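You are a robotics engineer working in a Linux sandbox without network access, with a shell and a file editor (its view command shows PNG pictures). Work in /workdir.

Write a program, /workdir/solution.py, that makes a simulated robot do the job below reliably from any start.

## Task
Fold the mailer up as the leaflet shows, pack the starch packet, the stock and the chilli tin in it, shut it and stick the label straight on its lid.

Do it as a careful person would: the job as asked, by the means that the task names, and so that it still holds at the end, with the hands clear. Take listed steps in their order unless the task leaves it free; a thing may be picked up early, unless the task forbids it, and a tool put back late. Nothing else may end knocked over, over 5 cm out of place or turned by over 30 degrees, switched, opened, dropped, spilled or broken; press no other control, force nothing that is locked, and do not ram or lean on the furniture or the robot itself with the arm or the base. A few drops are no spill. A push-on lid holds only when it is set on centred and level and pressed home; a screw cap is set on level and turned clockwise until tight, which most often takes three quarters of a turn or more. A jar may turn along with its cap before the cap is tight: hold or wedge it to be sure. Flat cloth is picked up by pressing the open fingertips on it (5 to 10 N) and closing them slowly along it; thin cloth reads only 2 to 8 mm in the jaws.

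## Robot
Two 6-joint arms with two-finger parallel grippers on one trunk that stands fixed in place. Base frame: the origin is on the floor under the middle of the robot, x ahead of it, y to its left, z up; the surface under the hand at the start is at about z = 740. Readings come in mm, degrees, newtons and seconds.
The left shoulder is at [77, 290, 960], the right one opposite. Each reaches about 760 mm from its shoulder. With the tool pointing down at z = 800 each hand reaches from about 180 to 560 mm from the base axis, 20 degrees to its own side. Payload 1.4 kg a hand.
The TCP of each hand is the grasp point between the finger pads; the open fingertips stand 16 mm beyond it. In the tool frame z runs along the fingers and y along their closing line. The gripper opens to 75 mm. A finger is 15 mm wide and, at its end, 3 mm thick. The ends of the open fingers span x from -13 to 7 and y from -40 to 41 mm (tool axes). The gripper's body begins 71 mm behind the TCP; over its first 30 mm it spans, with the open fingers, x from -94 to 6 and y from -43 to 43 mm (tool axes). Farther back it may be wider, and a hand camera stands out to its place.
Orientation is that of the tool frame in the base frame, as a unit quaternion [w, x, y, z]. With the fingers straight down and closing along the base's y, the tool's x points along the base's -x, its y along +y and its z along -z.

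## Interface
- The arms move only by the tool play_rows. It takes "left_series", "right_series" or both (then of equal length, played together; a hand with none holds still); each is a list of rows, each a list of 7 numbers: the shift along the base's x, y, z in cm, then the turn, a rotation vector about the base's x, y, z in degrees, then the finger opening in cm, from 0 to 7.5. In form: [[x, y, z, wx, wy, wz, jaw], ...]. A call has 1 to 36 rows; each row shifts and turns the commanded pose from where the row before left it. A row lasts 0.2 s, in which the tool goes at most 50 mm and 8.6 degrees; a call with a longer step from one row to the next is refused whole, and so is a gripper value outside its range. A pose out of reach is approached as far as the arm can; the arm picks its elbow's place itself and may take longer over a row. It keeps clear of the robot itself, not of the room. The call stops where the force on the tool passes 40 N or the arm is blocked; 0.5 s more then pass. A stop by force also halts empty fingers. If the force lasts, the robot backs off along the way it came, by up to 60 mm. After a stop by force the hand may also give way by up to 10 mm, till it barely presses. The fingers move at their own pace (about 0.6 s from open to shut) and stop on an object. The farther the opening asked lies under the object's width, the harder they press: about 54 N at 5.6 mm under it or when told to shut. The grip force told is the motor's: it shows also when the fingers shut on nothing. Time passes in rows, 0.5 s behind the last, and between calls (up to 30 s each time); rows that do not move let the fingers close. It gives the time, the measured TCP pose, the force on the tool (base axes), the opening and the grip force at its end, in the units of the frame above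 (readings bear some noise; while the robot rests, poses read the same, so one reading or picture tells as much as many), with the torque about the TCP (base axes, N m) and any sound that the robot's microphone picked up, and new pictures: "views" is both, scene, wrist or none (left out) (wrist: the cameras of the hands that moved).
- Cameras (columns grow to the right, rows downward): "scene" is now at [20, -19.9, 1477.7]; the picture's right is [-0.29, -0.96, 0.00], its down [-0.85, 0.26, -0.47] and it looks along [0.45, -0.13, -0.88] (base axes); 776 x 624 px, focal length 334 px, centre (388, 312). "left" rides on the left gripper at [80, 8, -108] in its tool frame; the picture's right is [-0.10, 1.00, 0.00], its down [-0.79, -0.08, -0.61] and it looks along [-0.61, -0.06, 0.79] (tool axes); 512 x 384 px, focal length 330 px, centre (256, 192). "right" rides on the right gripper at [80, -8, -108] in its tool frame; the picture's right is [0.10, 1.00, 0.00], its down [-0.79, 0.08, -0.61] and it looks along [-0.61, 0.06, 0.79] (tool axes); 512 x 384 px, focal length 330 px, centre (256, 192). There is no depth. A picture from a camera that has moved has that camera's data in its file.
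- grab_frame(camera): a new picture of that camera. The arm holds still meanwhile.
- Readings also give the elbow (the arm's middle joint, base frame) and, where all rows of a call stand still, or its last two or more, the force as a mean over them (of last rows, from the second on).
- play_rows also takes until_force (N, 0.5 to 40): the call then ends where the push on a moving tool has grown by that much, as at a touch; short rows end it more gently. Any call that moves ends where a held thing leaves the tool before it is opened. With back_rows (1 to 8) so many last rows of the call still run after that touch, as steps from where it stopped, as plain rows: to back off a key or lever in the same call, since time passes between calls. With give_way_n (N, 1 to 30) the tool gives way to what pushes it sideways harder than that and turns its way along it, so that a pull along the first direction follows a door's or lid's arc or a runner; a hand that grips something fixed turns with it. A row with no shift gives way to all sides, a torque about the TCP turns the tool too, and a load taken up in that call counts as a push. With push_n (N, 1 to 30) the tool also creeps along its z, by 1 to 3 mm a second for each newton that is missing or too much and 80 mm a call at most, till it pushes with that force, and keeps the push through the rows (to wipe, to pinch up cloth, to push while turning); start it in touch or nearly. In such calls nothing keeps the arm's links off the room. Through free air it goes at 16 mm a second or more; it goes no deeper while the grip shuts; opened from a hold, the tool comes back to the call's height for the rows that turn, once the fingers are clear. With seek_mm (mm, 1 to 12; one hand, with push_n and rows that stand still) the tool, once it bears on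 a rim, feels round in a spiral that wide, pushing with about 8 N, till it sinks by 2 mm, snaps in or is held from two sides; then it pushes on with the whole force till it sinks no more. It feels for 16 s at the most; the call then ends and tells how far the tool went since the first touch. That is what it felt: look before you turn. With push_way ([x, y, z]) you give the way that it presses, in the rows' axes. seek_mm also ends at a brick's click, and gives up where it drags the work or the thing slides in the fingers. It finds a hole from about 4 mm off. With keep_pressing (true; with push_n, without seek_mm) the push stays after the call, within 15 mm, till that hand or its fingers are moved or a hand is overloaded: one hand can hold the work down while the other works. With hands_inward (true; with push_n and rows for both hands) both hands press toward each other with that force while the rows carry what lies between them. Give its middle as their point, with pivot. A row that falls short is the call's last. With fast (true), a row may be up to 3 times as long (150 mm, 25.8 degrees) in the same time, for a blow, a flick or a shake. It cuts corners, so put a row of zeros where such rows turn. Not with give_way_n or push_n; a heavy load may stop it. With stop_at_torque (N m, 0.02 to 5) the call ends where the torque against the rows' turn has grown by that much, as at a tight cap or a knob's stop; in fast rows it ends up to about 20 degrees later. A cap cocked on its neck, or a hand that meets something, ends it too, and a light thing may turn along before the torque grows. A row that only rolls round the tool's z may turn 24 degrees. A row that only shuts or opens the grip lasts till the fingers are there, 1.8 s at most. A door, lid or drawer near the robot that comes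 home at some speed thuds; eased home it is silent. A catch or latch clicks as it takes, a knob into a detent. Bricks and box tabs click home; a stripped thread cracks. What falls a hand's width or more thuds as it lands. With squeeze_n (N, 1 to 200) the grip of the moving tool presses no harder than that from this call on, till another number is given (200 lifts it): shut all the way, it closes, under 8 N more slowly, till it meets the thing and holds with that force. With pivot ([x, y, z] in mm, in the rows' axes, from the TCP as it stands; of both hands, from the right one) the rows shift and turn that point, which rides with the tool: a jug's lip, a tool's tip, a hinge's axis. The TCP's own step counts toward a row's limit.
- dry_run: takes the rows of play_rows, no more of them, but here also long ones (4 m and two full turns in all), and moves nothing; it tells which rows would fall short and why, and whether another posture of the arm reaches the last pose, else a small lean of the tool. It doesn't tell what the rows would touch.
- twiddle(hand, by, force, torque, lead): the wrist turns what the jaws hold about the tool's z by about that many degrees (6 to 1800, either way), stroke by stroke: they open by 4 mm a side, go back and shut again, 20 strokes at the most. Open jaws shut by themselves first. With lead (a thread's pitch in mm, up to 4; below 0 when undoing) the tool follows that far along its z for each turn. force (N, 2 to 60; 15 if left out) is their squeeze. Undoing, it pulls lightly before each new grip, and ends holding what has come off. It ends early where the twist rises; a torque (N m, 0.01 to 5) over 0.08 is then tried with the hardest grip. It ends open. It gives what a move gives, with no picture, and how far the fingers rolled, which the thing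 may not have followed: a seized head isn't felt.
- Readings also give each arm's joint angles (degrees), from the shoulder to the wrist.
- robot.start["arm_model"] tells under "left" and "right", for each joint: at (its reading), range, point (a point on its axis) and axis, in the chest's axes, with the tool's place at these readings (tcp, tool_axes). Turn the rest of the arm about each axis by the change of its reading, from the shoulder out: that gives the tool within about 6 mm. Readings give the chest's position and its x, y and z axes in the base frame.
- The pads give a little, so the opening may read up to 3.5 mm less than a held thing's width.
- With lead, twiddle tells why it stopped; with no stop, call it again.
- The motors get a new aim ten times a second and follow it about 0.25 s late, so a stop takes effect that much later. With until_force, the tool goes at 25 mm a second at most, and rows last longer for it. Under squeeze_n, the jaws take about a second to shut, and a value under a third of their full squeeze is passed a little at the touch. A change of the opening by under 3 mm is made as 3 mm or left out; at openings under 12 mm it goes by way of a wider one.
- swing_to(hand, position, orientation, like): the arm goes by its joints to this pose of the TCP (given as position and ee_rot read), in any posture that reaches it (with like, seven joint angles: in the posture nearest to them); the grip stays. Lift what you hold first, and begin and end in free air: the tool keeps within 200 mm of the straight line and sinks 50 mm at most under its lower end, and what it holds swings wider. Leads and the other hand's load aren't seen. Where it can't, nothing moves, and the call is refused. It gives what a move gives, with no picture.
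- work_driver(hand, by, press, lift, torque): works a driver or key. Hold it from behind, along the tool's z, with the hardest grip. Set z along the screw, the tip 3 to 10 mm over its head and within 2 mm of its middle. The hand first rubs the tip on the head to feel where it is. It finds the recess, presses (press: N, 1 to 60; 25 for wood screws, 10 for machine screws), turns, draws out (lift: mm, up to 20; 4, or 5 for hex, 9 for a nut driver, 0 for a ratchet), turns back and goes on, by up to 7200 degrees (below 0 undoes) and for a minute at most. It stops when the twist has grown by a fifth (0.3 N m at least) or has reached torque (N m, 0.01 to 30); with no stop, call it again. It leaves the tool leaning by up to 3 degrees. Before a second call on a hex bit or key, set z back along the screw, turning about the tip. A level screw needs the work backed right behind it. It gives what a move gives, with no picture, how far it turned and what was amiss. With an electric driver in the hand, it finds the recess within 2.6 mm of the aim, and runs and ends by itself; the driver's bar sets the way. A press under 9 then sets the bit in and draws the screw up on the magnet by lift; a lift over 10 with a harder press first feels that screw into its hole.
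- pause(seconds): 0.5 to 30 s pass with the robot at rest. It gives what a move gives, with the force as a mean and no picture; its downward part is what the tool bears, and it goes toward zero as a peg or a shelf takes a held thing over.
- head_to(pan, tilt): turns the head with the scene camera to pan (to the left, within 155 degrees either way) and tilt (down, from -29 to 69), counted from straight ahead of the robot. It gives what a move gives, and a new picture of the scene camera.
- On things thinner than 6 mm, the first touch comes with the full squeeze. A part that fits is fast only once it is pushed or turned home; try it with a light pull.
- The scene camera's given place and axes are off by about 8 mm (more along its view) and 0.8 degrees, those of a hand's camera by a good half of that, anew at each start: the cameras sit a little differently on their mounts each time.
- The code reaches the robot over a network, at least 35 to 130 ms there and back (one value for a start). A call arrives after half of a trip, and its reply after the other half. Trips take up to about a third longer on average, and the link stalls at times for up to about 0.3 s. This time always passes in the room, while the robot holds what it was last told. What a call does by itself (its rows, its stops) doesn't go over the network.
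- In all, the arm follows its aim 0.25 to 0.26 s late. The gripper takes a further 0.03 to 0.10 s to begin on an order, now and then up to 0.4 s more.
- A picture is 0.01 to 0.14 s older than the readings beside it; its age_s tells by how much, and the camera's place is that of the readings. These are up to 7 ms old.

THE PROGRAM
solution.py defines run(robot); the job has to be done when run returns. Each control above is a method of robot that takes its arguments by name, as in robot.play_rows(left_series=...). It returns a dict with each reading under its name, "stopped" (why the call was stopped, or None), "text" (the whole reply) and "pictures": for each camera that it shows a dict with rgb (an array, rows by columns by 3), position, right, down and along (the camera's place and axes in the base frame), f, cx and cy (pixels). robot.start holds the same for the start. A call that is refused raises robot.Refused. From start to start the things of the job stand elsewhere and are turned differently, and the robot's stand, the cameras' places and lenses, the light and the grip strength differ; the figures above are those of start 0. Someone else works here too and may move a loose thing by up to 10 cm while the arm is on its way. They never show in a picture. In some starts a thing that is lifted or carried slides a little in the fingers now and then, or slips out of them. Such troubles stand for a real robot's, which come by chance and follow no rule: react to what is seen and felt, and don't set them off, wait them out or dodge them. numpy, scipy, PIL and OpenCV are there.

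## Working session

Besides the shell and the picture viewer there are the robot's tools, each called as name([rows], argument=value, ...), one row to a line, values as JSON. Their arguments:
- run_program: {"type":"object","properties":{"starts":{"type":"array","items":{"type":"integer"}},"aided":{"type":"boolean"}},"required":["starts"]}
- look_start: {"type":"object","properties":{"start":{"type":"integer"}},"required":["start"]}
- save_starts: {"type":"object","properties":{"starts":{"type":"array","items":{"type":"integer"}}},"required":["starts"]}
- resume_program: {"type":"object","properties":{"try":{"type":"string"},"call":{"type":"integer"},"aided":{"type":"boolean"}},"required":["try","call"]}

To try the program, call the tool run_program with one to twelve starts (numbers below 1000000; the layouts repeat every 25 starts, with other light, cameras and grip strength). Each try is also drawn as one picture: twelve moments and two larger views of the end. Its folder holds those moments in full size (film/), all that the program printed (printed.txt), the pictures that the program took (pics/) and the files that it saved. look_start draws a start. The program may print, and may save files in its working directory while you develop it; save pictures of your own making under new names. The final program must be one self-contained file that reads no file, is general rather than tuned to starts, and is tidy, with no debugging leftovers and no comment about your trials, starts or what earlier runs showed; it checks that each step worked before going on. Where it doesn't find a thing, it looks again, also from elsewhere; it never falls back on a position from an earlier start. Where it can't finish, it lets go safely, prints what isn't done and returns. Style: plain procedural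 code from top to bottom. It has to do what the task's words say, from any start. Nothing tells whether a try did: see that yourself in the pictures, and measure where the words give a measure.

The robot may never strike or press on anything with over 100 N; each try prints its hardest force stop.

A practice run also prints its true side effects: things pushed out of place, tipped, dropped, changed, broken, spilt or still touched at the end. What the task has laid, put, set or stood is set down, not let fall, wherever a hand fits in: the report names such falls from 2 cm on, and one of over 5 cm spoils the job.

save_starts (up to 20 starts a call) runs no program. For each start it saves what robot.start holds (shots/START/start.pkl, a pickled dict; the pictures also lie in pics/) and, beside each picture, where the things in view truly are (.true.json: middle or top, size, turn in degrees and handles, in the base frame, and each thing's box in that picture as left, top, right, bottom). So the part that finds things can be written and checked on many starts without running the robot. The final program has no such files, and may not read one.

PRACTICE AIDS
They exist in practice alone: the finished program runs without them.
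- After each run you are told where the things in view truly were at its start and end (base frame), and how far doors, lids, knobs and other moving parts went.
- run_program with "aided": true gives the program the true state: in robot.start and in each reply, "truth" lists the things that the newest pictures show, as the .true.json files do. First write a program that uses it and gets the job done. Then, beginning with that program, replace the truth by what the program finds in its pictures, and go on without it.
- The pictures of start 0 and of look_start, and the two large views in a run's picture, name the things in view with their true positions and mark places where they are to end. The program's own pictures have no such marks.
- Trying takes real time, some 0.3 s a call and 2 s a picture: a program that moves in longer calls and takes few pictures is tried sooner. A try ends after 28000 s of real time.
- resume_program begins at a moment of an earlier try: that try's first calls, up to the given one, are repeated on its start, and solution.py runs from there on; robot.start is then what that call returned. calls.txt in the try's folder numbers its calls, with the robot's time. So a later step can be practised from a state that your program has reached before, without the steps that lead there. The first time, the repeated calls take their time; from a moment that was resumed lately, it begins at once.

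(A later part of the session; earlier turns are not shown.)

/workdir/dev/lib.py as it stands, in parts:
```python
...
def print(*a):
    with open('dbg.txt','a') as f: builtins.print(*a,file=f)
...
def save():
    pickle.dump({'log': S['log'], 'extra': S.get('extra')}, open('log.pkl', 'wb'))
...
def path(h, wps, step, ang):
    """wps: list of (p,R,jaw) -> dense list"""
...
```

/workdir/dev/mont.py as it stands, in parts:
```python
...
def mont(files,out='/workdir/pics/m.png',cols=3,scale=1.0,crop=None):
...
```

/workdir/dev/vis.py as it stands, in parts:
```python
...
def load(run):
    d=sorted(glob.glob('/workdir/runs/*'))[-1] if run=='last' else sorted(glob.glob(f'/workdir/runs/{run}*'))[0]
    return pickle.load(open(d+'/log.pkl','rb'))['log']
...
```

View /workdir/pics/m.png

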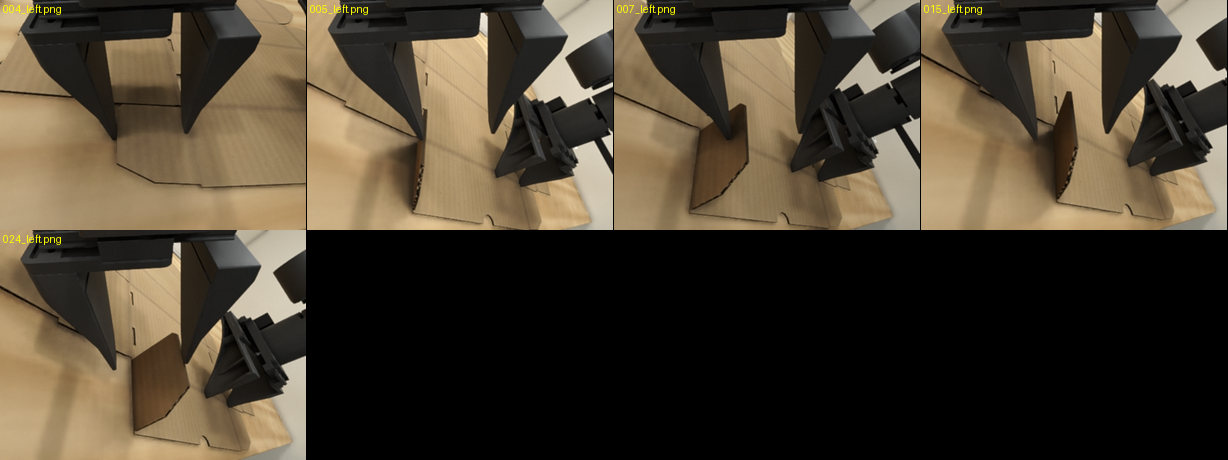

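```bash
cd /workdir; ls; ls dev runs; cat dev/lib.py; cat solution.py
```

```text
dev
pics
runs
shots
solution.py
start0
dev:
D.pkl
__pycache__
fitkin.py
fitkin2.py
lib.py
mont.py
out.sh
vis.py

runs:
003_start1
004_start1
005_start1
006_start1
007_start2
008_start2
009_start2
010_start2
011_start2
012_start2
013_start2
014_start2
015_start2
import numpy as np, json, os, pickle
from scipy.spatial.transform import Rotation as Rot
np.set_printoptions(precision=1, suppress=True, linewidth=200)
S = {}
import builtins
def print(*a):
    with open('dbg.txt','a') as f: builtins.print(*a,file=f)
HANDS = ('left', 'right')
DOWN = np.array([[-1., 0, 0], [0, 1, 0], [0, 0, -1]])
def rz(a): return Rot.from_euler('z', a, degrees=True).as_matrix()
def ry(a): return Rot.from_euler('y', a, degrees=True).as_matrix()
def rx(a): return Rot.from_euler('x', a, degrees=True).as_matrix()
def qmat(q): return Rot.from_quat([q[1], q[2], q[3], q[0]]).as_matrix()
def rotvec(R): return Rot.from_matrix(R).as_rotvec(degrees=True)
def turn(v): return Rot.from_rotvec(v, degrees=True).as_matrix()
def pose(h):
    r = S['last']
    return np.array(r[h + '_position'], float), qmat(r[h + '_ee_rot'])
def force(h): return np.array(S['last'][h + '_wrist_force'])
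def note(r):
    if 'left_position' in r: S['last'] = r
    for t in r.get('truth', []): S['truth'][t['name']] = t
    S['seen'] = [t['name'] for t in r.get('truth', [])]
    S['n'] += 1
    S['log'].append({'n': S['n'], 'cmd': dict(S['cmd']), 'jaw': dict(S['jaw']), 'r': {k: v for k, v in r.items()}})
    return r
def save():
    pickle.dump({'log': S['log'], 'extra': S.get('extra')}, open('log.pkl', 'wb'))
def init(robot, prev=None, call=None):
    S.update(robot=robot, last=robot.start, truth={}, n=0, log=[], cmd={}, jaw={})
    for t in robot.start.get('truth', []): S['truth'][t['name']] = t
    for h in HANDS:
        S['cmd'][h] = pose(h); S['jaw'][h] = robot.start[h + '_width']
    if prev:
        d = pickle.load(open(f'/workdir/runs/{prev}/log.pkl', 'rb'))
        S['extra'] = d['extra']
        for e in d['log']:
            if e['n'] <= call:
                S['cmd'] = dict(e['cmd']); S['jaw'] = dict(e['jaw']); S['n'] = e['n']
                for t in e['r'].get('truth', []): S['truth'][t['name']] = t
                S['log'].append({**e, 'r': {k: v for k, v in e['r'].items() if k != 'pictures'}})
def path(h, wps, step, ang):
    """wps: list of (p,R,jaw) -> dense list"""
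    p0, R0 = S['cmd'][h]; j0 = S['jaw'][h]; out = []
    for w in wps:
        p, R = np.array(w[0], float), w[1]; j = w[2] if len(w) > 2 and w[2] is not None else j0
        rv = rotvec(R @ R0.T)
        n = max(1, int(np.ceil(max(np.linalg.norm(p - p0) / step, np.linalg.norm(rv) / ang) - 1e-6)))
        for i in range(1, n + 1):
            out.append((p0 + (p - p0) * i / n, turn(rv * i / n) @ R0, j))
        p0, R0, j0 = p, R, j
    return out
def move(left=None, right=None, step=30, ang=7, hold=0, **kw):
    dense = {h: path(h, w, step, ang) for h, w in (('left', left), ('right', right)) if w is not None}
    n = max(len(d) for d in dense.values()) + hold
    for d in dense.values(): d += [d[-1]] * (n - len(d))
    views = kw.pop('views', None)
    for a in range(0, n, 36):
        args = dict(kw)
        for h, d in dense.items():
            p0, R0 = S['cmd'][h]; rows = []
            for p, R, j in d[a:a + 36]:
                rows.append([*((p - p0) / 10), *rotvec(R @ R0.T), min(7.5, max(0, j / 10))]); p0, R0 = p, R
            args[h + '_series'] = [[float(x) for x in r] for r in rows]
            S['cmd'][h] = (p0, R0); S['jaw'][h] = j
        if views and a + 36 >= n: args['views'] = views
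        r = S['robot'].play_rows(**args)
        S['last'] = r
        if r['stopped'] or 'push_n' in kw or 'give_way_n' in kw:
            if r['stopped']: print('STOPPED', r['stopped'])
            for h in (HANDS if r['stopped'] else dense): S['cmd'][h] = pose(h)
        for h in dense:
            if any(k.startswith(h + ' hand out of') for k in r): S['cmd'][h] = pose(h)
        note(r)
        extra = [k for k in r if k not in ('stopped','text','time','truth','pictures') and not k.startswith(('left_','right_','chest','head')) and 'joints allow' not in k and not k.startswith('stop')]
        for k in extra: print('   >>', k, r[k])
        if r['stopped']: break
    return r
def grab(c): return note(S['robot'].grab_frame(camera=c))
def head(pan, tilt): return note(S['robot'].head_to(pan=pan, tilt=tilt))
def pause(t): return note(S['robot'].pause(seconds=t))
def show(h, tag=''):
    p, R = pose(h); c, C = S['cmd'][h]; r = S['last']
    print(f"#{S['n']} {tag} {h} t={r['time']} p={p} err={p-c} rerr={rotvec(R@C.T)} F={force(h)} w={r[h+'_width']} q={r[h+'_joint angles']}")
def angles():
    return ' '.join(f"{''.join(w[0] for w in n.split()[1:]).upper()}={t['now']:.0f}" for n, t in sorted(S['truth'].items()) if 'now' in t and n in S['seen'] and abs(t['now'])>0.6)
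TIP = np.array([2., 0, 16])
def frame_truth():
    t = S['truth']['mailer']
    S['M'] = (np.array([t['centre'][0], t['centre'][1], 740.]), rz(t['yaw'] + 90))
def W(p): return S['M'][0] + S['M'][1] @ np.array(p, float)
def tool(yaw=0, lean=0, toward=0):
    """tool pointing down, turned by yaw, tip leaning by `lean` toward direction `toward` (mailer frame)"""
    return rz(toward) @ ry(-lean) @ rz(-toward) @ rz(yaw) @ DOWN
def at(p, R, jaw=None, tip=TIP):
    Rw = S['M'][1] @ R
    return (W(p) - Rw @ np.array(tip, float), Rw, jaw)
def tipat(h, tip=TIP):
    p, R = pose(h)
    return S['M'][1].T @ (p + R @ np.array(tip, float) - S['M'][0])
def st(tag=''):
    m = S['truth']['mailer']
    print(f"#{S['n']} {tag} L{tipat('left').round().astype(int)} F{force('left').round().astype(int)} R{tipat('right').round().astype(int)} F{force('right').round().astype(int)} M{np.array(m['centre'],int)}{m['yaw']:.0f},{m['tilt']} {angles()}")
STIFF = np.array([80., 72, 65, 13, 13, 10])
QMIN = np.array([-148., -88, 2, -88, 2, -118]); QMAX = np.array([173., 118, 175, 88, 178, 118])
LINKS = np.array([[20.1, 0, 0], [0, 0, 263.8], [-60.1, 0, 244.9], [0, 0, 73.8], [0, 0, 0], [43.9, 0, 166.3]])
def rod(ax, a):
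    x, y, z = ax; c, s = np.cos(a), np.sin(a)
    K = np.array([[0, -z, y], [z, 0, -x], [-y, x, 0]])
    return np.eye(3) + s * K + (1 - c) * K @ K
def fk(h, q):
    s = 1 if h == 'left' else -1
    p, R, O, A = np.array([60., s * 300, 959.8]), np.eye(3), [], []
    for a, ax, off in zip(np.radians(q - [0, 0, 0, 0, 90, 0]), ([0, 0, -s], [0, 1, 0], [0, 1, 0], [0, 1, 0], [-s, 0, 0], [0, 0, -s]), LINKS):
        O.append(p); A.append(R @ ax)
        R = R @ rod(ax, a); p = p + R @ off
    return p, R, np.array(O), np.array(A)
def ik(h, p, R):
    s = 1 if h == 'left' else -1
    w = p - R @ LINKS[5] - [60, s * 300, 959.8]
    q1 = np.arctan2(w[1], w[0])
    L = rod([0, 0, 1], -q1) @ R
    z = L[:, 2]
    pitch = np.arctan2(z[0], z[2]) % (2 * np.pi)
    q5 = np.arcsin(np.clip(z[1], -1, 1))
    rest = rod([1, 0, 0], q5) @ rod([0, 1, 0], -pitch) @ L
    q6 = np.arctan2(rest[1, 0], rest[0, 0])
    a = np.hypot(w[0], w[1]) - 20.1 - 73.8 * np.sin(pitch); b = w[2] - 73.8 * np.cos(pitch)
    l1, l2, d = 263.8, np.hypot(60.1, 244.9), np.hypot(a, b)
    bend = np.arccos(np.clip((d * d - l1 * l1 - l2 * l2) / (2 * l1 * l2), -1, 1))
    q2 = np.arctan2(a, b) - np.arctan2(l2 * np.sin(bend), l1 + l2 * np.cos(bend))
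    q3 = bend + np.arctan2(60.1, 244.9)
    return np.degrees([-s * q1, q2, q3, pitch - q2 - q3, np.pi / 2 + s * q5, -s * q6])
def pushing(h, w, F, tip=TIP):
    """commanded pose that holds pose w while the tip pushes with F (mailer frame)"""
    q = ik(h, w[0], w[1]); p, R, O, A = fk(h, q)
    tau = np.cross(A, (p + R @ np.array(tip, float) - O) / 1000) @ (S['M'][1] @ np.array(F, float))
    p2, R2 = fk(h, q + np.degrees(tau / STIFF))[:2]
    return (w[0] + p2 - p, R2 @ R.T @ w[1], w[2])
def cs(a): return np.cos(np.radians(a)), np.sin(np.radians(a))
import sys,re; sys.path.insert(0,'/workdir/dev')
from lib import *
def run(robot):
    init(robot,'013_start2',3)
    try: main(robot)
    finally: save()
def main(robot):
    frame_truth()
    J=50; tip=[2,J/2,16]
    def A(a,r,lean=15,N=0,T=0):
        c,s=cs(a)
        return pushing('left',at([-95,110+r*c,1.5+r*s],tool(0,lean,-90),J,tip),[0,-N*c-T*s,-N*s+T*c],tip)
    move(left=[A(0,54,15,7,-2),A(0,54,15,7,1)]+[A(a,r,l,N,2) for a,r,l,N in ((10,54,15,7),(20,54,15,7),(30,54,20,6),(40,54,30,5),(50,52,45,3),(55,42,50,1))],step=4,ang=3,views='wrist'); st()
    move(left=[A(70,40,50,0,2),A(90,40,50,0,2)],step=4,views='wrist'); st()
    if S['truth']['mailer left front ear']['now']<40: return
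    for top in (90,105,120,135,150,165):
        move(left=[A(a,40,50,0,2) for a in range(75,top+1,15)],step=6); st(f'top {top}')
        move(left=[A(a,40,50) for a in range(top,29,-15)],step=8,views='wrist' if top in (120,165) else None); st()
    pause(10); st()
```

```bash
cd /workdir; cat dev/out.sh dev/mont.py dev/vis.py; ls shots/0 shots/0/pics; cat shots/0/pics/*scene.true.json | head -150
```

```text
#!/bin/bash
cd /workdir; d=runs/$(ls runs | tail -1); cut -c1-${W:-200} $d/dbg.txt | tail -${N:-70}; grep -A12 Traceback $d/printed.txt
[ -n "$1" ] && python3 dev/mont.py last "$@"
exit 0
import sys,glob
from PIL import Image, ImageDraw
def mont(files,out='/workdir/pics/m.png',cols=3,scale=1.0,crop=None):
    ims=[]
    for f in files:
        im=Image.open(f).convert('RGB')
        if 'scene' in f or 'film' in f:
            if crop: im=im.crop(crop)
        else: im=im.rotate(180)
        ims.append((f,im))
    W=int(512*scale);H=int(384*scale)
    M=Image.new('RGB',(W*min(cols,len(ims)),H*((len(ims)+cols-1)//cols)))
    for i,(f,im) in enumerate(ims):
        s=min(W/im.width,H/im.height); im=im.resize((int(im.width*s),int(im.height*s)),Image.LANCZOS)
        ImageDraw.Draw(im).text((3,3),f.split('/')[-1],fill=(255,255,0))
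        M.paste(im,(W*(i%cols),H*(i//cols)))
    M.save(out)
if __name__=='__main__':
    import argparse
    ap=argparse.ArgumentParser(); ap.add_argument('run'); ap.add_argument('pat',nargs='*'); ap.add_argument('-c',type=int,default=3); ap.add_argument('-s',type=float,default=1); ap.add_argument('--crop',default='218,200,558,455'); ap.add_argument('-o',default='/workdir/pics/m.png'); ap.add_argument('-r',default=':')
    a=ap.parse_args()
    d=sorted(glob.glob('/workdir/runs/*'))[-1] if a.run=='last' else sorted(glob.glob(f'/workdir/runs/{a.run}*'))[0]
    fs=[]
    for p in a.pat or ['']: fs+=sorted(glob.glob(f'{d}/pics/*{p}*.png'))
    fs=[f for f in fs if '/000_' not in f]
    fs=eval(f'fs[{a.r}]')
    print(d,len(fs))
    mont(fs,a.o,a.c,a.s,tuple(map(int,a.crop.split(','))) if a.crop!='0' else None)
import numpy as np, cv2, pickle, glob, sys
sys.path.insert(0,'/workdir/dev')
from lib import *
from builtins import print
def load(run):
    d=sorted(glob.glob('/workdir/runs/*'))[-1] if run=='last' else sorted(glob.glob(f'/workdir/runs/{run}*'))[0]
    return pickle.load(open(d+'/log.pkl','rb'))['log']
def proj(pic,P):
    d=np.asarray(P,float)-pic['position']
    z=d@pic['along']
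    return np.stack([pic['cx']+pic['f']*(d@pic['right'])/z, pic['cy']+pic['f']*(d@pic['down'])/z],-1)
def ortho(pic,o,a,b,ra,rb,s,grid=10,gamma=1):
    A,B=np.meshgrid(np.arange(ra[0],ra[1],1/s),np.arange(rb[0],rb[1],1/s))
    uv=proj(pic,np.asarray(o)+A[...,None]*np.asarray(a)+B[...,None]*np.asarray(b)).astype(np.float32)
    im=cv2.remap(np.ascontiguousarray(pic['rgb']),uv[...,0]-.5,uv[...,1]-.5,cv2.INTER_CUBIC)
    im=(255*(im/255.)**gamma).astype(np.uint8)
    if grid:
        for x in range(int(np.ceil(ra[0]/grid))*grid,int(ra[1]),grid):
            X=int((x-ra[0])*s); im[:,X]=im[:,X]*0.7+np.array([0,70,70]); cv2.putText(im,str(x),(X,10),0,0.35,(255,255,0))
        for y in range(int(np.ceil(rb[0]/grid))*grid,int(rb[1]),grid):
            Y=int((y-rb[0])*s); im[Y]=im[Y]*0.7+np.array([0,70,70]); cv2.putText(im,str(y),(0,Y),0,0.35,(255,255,0))
    return im
def write(im,f='/workdir/pics/m.png'): cv2.imwrite(f,im[...,::-1])
shots/0:
pics
start.pkl

shots/0/pics:
000_left.json
000_left.png
000_left.true.json
000_right.json
000_right.png
000_right.true.json
000_scene.json
000_scene.png
000_scene.true.json
{"time_s": 0.0, "things": [{"name": "mailer", "centre": [338.0, -129.0, 741.0], "size": [226.0, 123.0, 3.0], "yaw": -72.0, "tilt": 0, "foot_top_z": [740.0, 743.0], "box": [341, 292, 447, 377]}, {"name": "starch packet", "centre": [336.0, 230.0, 754.0], "size": [100.0, 52.0, 20.0], "yaw": -79.0, "tilt": 0, "foot_top_z": [744.0, 764.0], "box": [216, 350, 269, 392]}, {"name": "mailer inside", "top": [342.0, -128.0, 743.0], "size": [182.0, 96.0], "yaw": -72.0}, {"name": "stock", "centre": [425.0, 241.0, 754.0], "size": [85.0, 50.0, 20.0], "yaw": -79.0, "tilt": 0, "foot_top_z": [744.0, 764.0], "box": [216, 320, 256, 356]}, {"name": "chilli tin", "centre": [246.0, 218.0, 754.0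], "size": [54.0, 54.0, 20.0], "yaw": -82.0, "tilt": 0, "foot_top_z": [744.0, 764.0], "box": [238, 395, 266, 422]}, {"name": "label", "centre": [290.0, -497.0, 815.0], "size": [66.0, 95.0, 0.0], "yaw": -88.0, "tilt": 0, "foot_top_z": [814.0, 816.0], "box": [530, 274, 576, 315]}, {"name": "mailer front wall", "centre": [245.0, -159.0, 741.0], "moves": "turns", "axis": [-0.31, 0.95, 0.0], "pivot": [279.0, -148.0, 741.0], "now": 0.0, "shut_open": [90.0, 0.0], "box": [371, 326, 465, 397]}, {"name": "mailer left inner wall", "centre": [268.0, 89.0, 741.0], "handles": [[259.0, 116.0, 741.0]], "moves": "turns", "axis": [0.95, 0.31, 0.0], "pivot": [279.0, 54.0, 741.0], "now": 0.0, "shut_open": [90.0, 0.0], "box": [286, 354, 339, 413]}, {"name": "mailer left wall top", "centre": [280.0, 51.0, 741.0], "moves": "turns", "axis": [0.95, 0.31, 0.0], "pivot": [281.0, 48.0, 741.0], "now": 0.0, "shut_open": [90.0, 0.0], "box": [313, 353, 341, 395]}, {"name": "white goods tray", "centre": [333.0, 229.0, 747.0], "size": [170.0, 290.0, 14.0], "yaw": -82.0, "tilt": 0, "foot_top_z": [740.0, 754.0], "box": [198, 309, 298, 448]}, {"name": "mailer right front ear", "centre": [288.0, -290.0, 741.0], "handles": [[298.0, -310.0, 741.0]], "moves": "turns", "axis": [-0.95, -0.31, 0.0], "pivot": [278.0, -264.0, 741.0], "now": -0.0, "shut_open": [90.0, 0.0], "box": [447, 316, 479, 348]}, {"name": "mailer left outer wall", "centre": [292.0, 13.0, 741.0], "moves": "turns", "axis": [0.95, 0.31, 0.0], "pivot": [303.0, -22.0, 741.0], "now": 0.0, "shut_open": [90.0, 0.0], "box": [314, 336, 369, 396]}, {"name": "mailer left back ear", "centre": [388.0, 31.0, 741.0], "handles": [[377.0, 51.0, 741.0]], "moves": "turns", "axis": [0.95, 0.31, 0.0], "pivot": [398.0, 5.0, 741.0], "now": 0.0, "shut_open": [90.0, 0.0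], "box": [311, 314, 342, 346]}, {"name": "mailer right outer wall", "centre": [384.0, -272.0, 741.0], "moves": "turns", "axis": [-0.95, -0.31, 0.0], "pivot": [373.0, -237.0, 741.0], "now": 0.0, "shut_open": [90.0, 0.0], "box": [419, 276, 470, 325]}, {"name": "mailer left front ear", "centre": [204.0, -28.0, 741.0], "handles": [[201.0, -6.0, 741.0]], "moves": "turns", "axis": [0.95, 0.31, 0.0], "pivot": [210.0, -55.0, 741.0], "now": -0.0, "shut_open": [90.0, 0.0], "box": [351, 377, 385, 405]}, {"name": "mailer right wall top", "centre": [396.0, -310.0, 741.0], "moves": "turns", "axis": [-0.95, -0.31, 0.0], "pivot": [395.0, -307.0, 741.0], "now": 0.0, "shut_open": [90.0, 0.0], "box": [440, 276, 471, 309]}]}
```

View /workdir/start0/pics/000_scene.png

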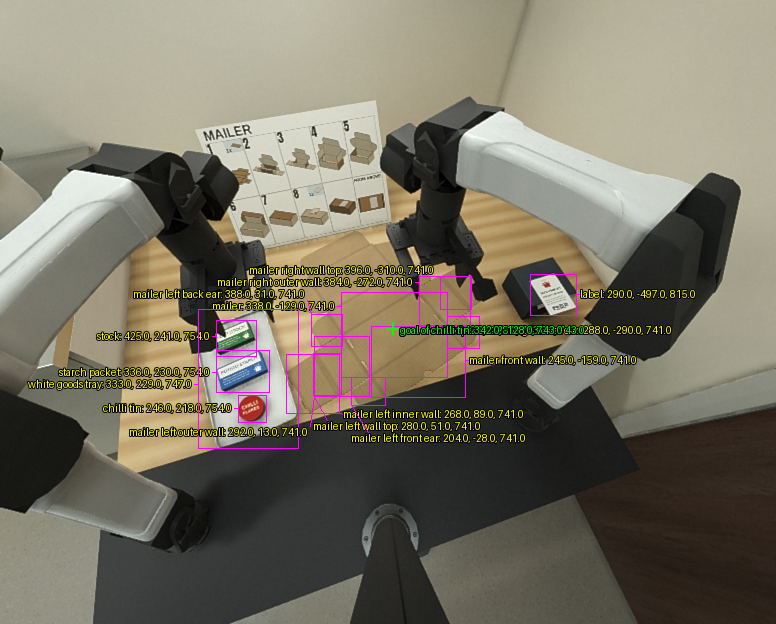

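```bash
cd /workdir; ls pics; python3 - <<'E'
import json
for s in range(25):
    t={x['name']:x for x in json.load(open(f'shots/{s}/pics/000_scene.true.json'))['things']}
    print(s,*[(k[:6],t[k]['centre'][:2],t[k]['yaw']) for k in ('mailer','white goods tray','label') if k in t], [k for k in t if not k.startswith('mailer') and k not in('white goods tray','label','starch packet','stock','chilli tin')])
E
```

```text
m.png
m2.png
0 ('mailer', [338.0, -129.0], -72.0) ('white ', [333.0, 229.0], -82.0) ('label', [290.0, -497.0], -88.0) []
1 ('mailer', [367.0, 38.0], -87.0) ('label', [372.0, -374.0], -75.0) ['label feeder']
2 ('mailer', [405.0, -50.0], -97.0) ('white ', [485.0, 337.0], -100.0) ('label', [483.0, -454.0], -75.0) []
3 ('mailer', [410.0, 31.0], -71.0) ('white ', [446.0, 480.0], -95.0) ('label', [405.0, -308.0], -86.0) ['label feeder']
4 ('mailer', [412.0, -96.0], -84.0) ('white ', [439.0, 285.0], -108.0) ('label', [427.0, -525.0], -74.0) ['label feeder']
5 ('mailer', [452.0, -178.0], -30.0) ('white ', [391.0, 233.0], -72.0) ('label', [375.0, -459.0], -108.0) []
6 ('mailer', [399.0, 45.0], -108.0) ('white ', [475.0, 421.0], -101.0) ('label', [415.0, -334.0], -83.0) ['label feeder']
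7 ('mailer', [407.0, 20.0], -102.0) ('white ', [403.0, 381.0], -83.0) ('label', [415.0, -372.0], -76.0) ['label feeder']
8 ('mailer', [310.0, 1.0], -111.0) ('white ', [355.0, 435.0], -94.0) ('label', [303.0, -432.0], -66.0) ['label feeder']
9 ('mailer', [354.0, 17.0], -91.0) ('label', [417.0, -340.0], -78.0) ['label feeder']
10 ('mailer', [437.0, -51.0], -74.0) ('white ', [485.0, 351.0], -101.0) ('label', [410.0, -459.0], -72.0) []
11 ('mailer', [298.0, -101.0], -92.0) ('label', [364.0, -520.0], -89.0) []
12 ('mailer', [379.0, 75.0], -123.0) ('label', [334.0, -302.0], -87.0) ['label feeder']
13 ('mailer', [450.0, 161.0], -61.0) ('white ', [504.0, 505.0], -94.0) ('label', [488.0, -295.0], -103.0) ['label feeder']
14 ('mailer', [416.0, 91.0], -74.0) ('label', [460.0, -298.0], -54.0) ['label feeder']
15 ('mailer', [419.0, 127.0], -137.0) ('white ', [440.0, 411.0], -71.0) ('label', [435.0, -371.0], -95.0) []
16 ('mailer', [349.0, -95.0], -67.0) ('label', [351.0, -449.0], -116.0) []
17 ('mailer', [344.0, 32.0], -62.0) ('label', [376.0, -357.0], -73.0) ['label feeder']
18 ('mailer', [418.0, 9.0], -58.0) ('white ', [443.0, 361.0], -85.0) ('label', [349.0, -400.0], -88.0) []
19 ('mailer', [397.0, 27.0], -59.0) ('white ', [443.0, 481.0], -78.0) ('label', [409.0, -362.0], -101.0) ['label feeder']
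20 ('mailer', [296.0, 20.0], -92.0) ('label', [332.0, -421.0], -76.0) []
21 ('mailer', [322.0, 75.0], -80.0) ('label', [344.0, -311.0], -73.0) ['label feeder']
22 ('mailer', [441.0, -88.0], -122.0) ('white ', [422.0, 324.0], -85.0) ('label', [342.0, -419.0], -86.0) ['label feeder']
23 ('mailer', [347.0, 99.0], -96.0) ('white ', [420.0, 454.0], -93.0) ('label', [359.0, -351.0], -77.0) ['label feeder']
24 ('mailer', [374.0, -1.0], -65.0) ('label', [352.0, -352.0], -60.0) []
```

```bash
cd /workdir; for d in runs/003* runs/004* runs/005*; do echo $d; ls $d $d/pics | head -40 | tr '\n' ' '; echo; done
```

```text
runs/003_start1
runs/003_start1: calls.txt film film.png pics printed.txt solution.py  runs/003_start1/pics: 000_left.json 000_left.png 000_right.json 000_right.png 000_scene.json 000_scene.png 025_left.json 025_left.png 026_left.json 026_left.png 027_scene.json 027_scene.png 
runs/004_start1
runs/004_start1: calls.txt film film.png log.pkl pics printed.txt solution.py  runs/004_start1/pics: 000_left.json 000_left.png 000_right.json 000_right.png 000_scene.json 000_scene.png 001_left.json 001_left.png 001_right.json 001_right.png 002_left.json 002_left.png 002_right.json 002_right.png 003_left.json 003_left.png 003_right.json 003_right.png 006_right.json 006_right.png 009_right.json 009_right.png 011_right.json 011_right.png 013_right.json 013_right.png 016_right.json 016_right.png 034_left.json 034_left.png 
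runs/005_start1
runs/005_start1: calls.txt film film.png log.pkl pics printed.txt solution.py  runs/005_start1/pics: 000_left.json 000_left.png 000_right.json 000_right.png 000_scene.json 000_scene.png 001_left.json 001_left.png 001_right.json 001_right.png 001_scene.json 001_scene.png 003_left.json 003_left.png 003_scene.json 003_scene.png 007_left.json 007_left.png 007_scene.json 007_scene.png 011_left.json 011_left.png 011_scene.json 011_scene.png 015_left.json 015_left.png 015_scene.json 015_scene.png 020_left.json 020_left.png 
```

```bash
cd /workdir; python3 - <<'E'
from PIL import Image
import glob
fs=sorted(glob.glob('runs/003_start1/pics/*.png'))+sorted(glob.glob('runs/004_start1/pics/00[1-3]*.png'))
import sys; sys.path.insert(0,'dev')
from mont import mont
mont([f for f in fs if '000_' not in f],cols=3,scale=1)
E
```

```text
(no output)
```

View /workdir/pics/m.png

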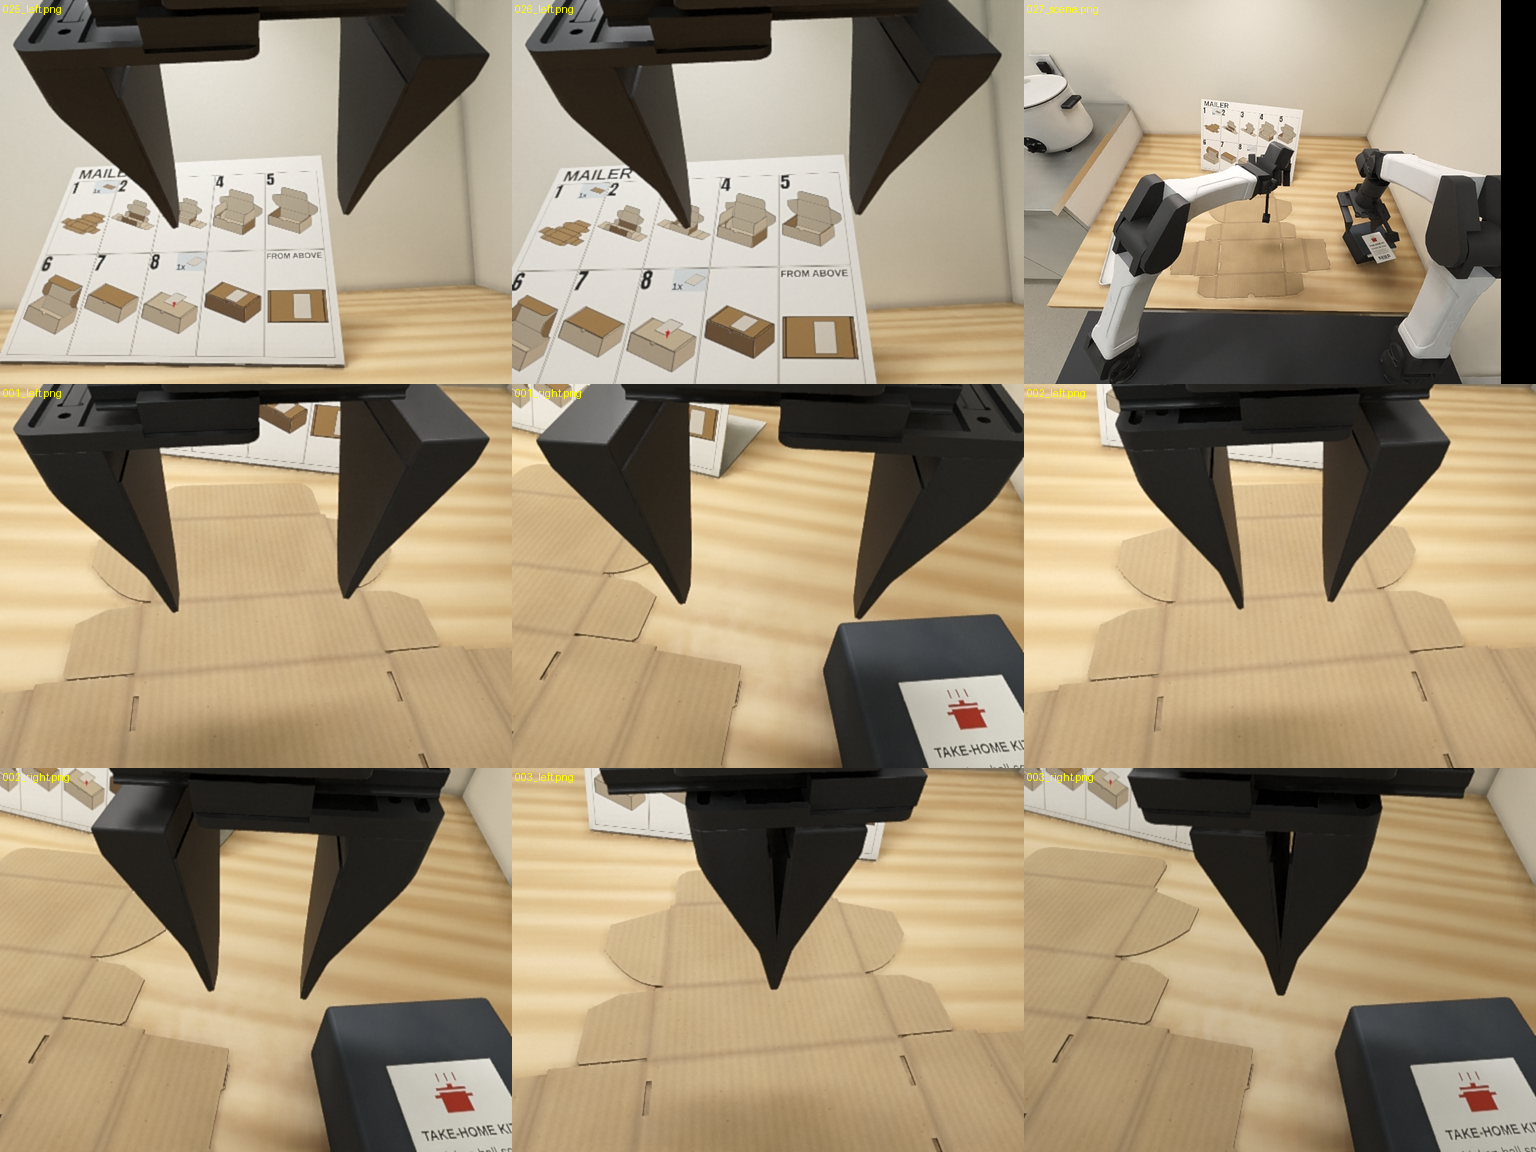

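```bash
cd /workdir; python3 - <<'E'
from PIL import Image
import glob
im=Image.open('runs/003_start1/pics/026_left.png').rotate(180).crop((0,160,380,384)).resize((1520,896),Image.LANCZOS)
im2=Image.open('runs/003_start1/pics/025_left.png').rotate(180).crop((0,150,380,374)).resize((1520,896),Image.LANCZOS)
im.save('pics/m.png'); im2.save('pics/m2.png')
E
```

```text
(no output)
```

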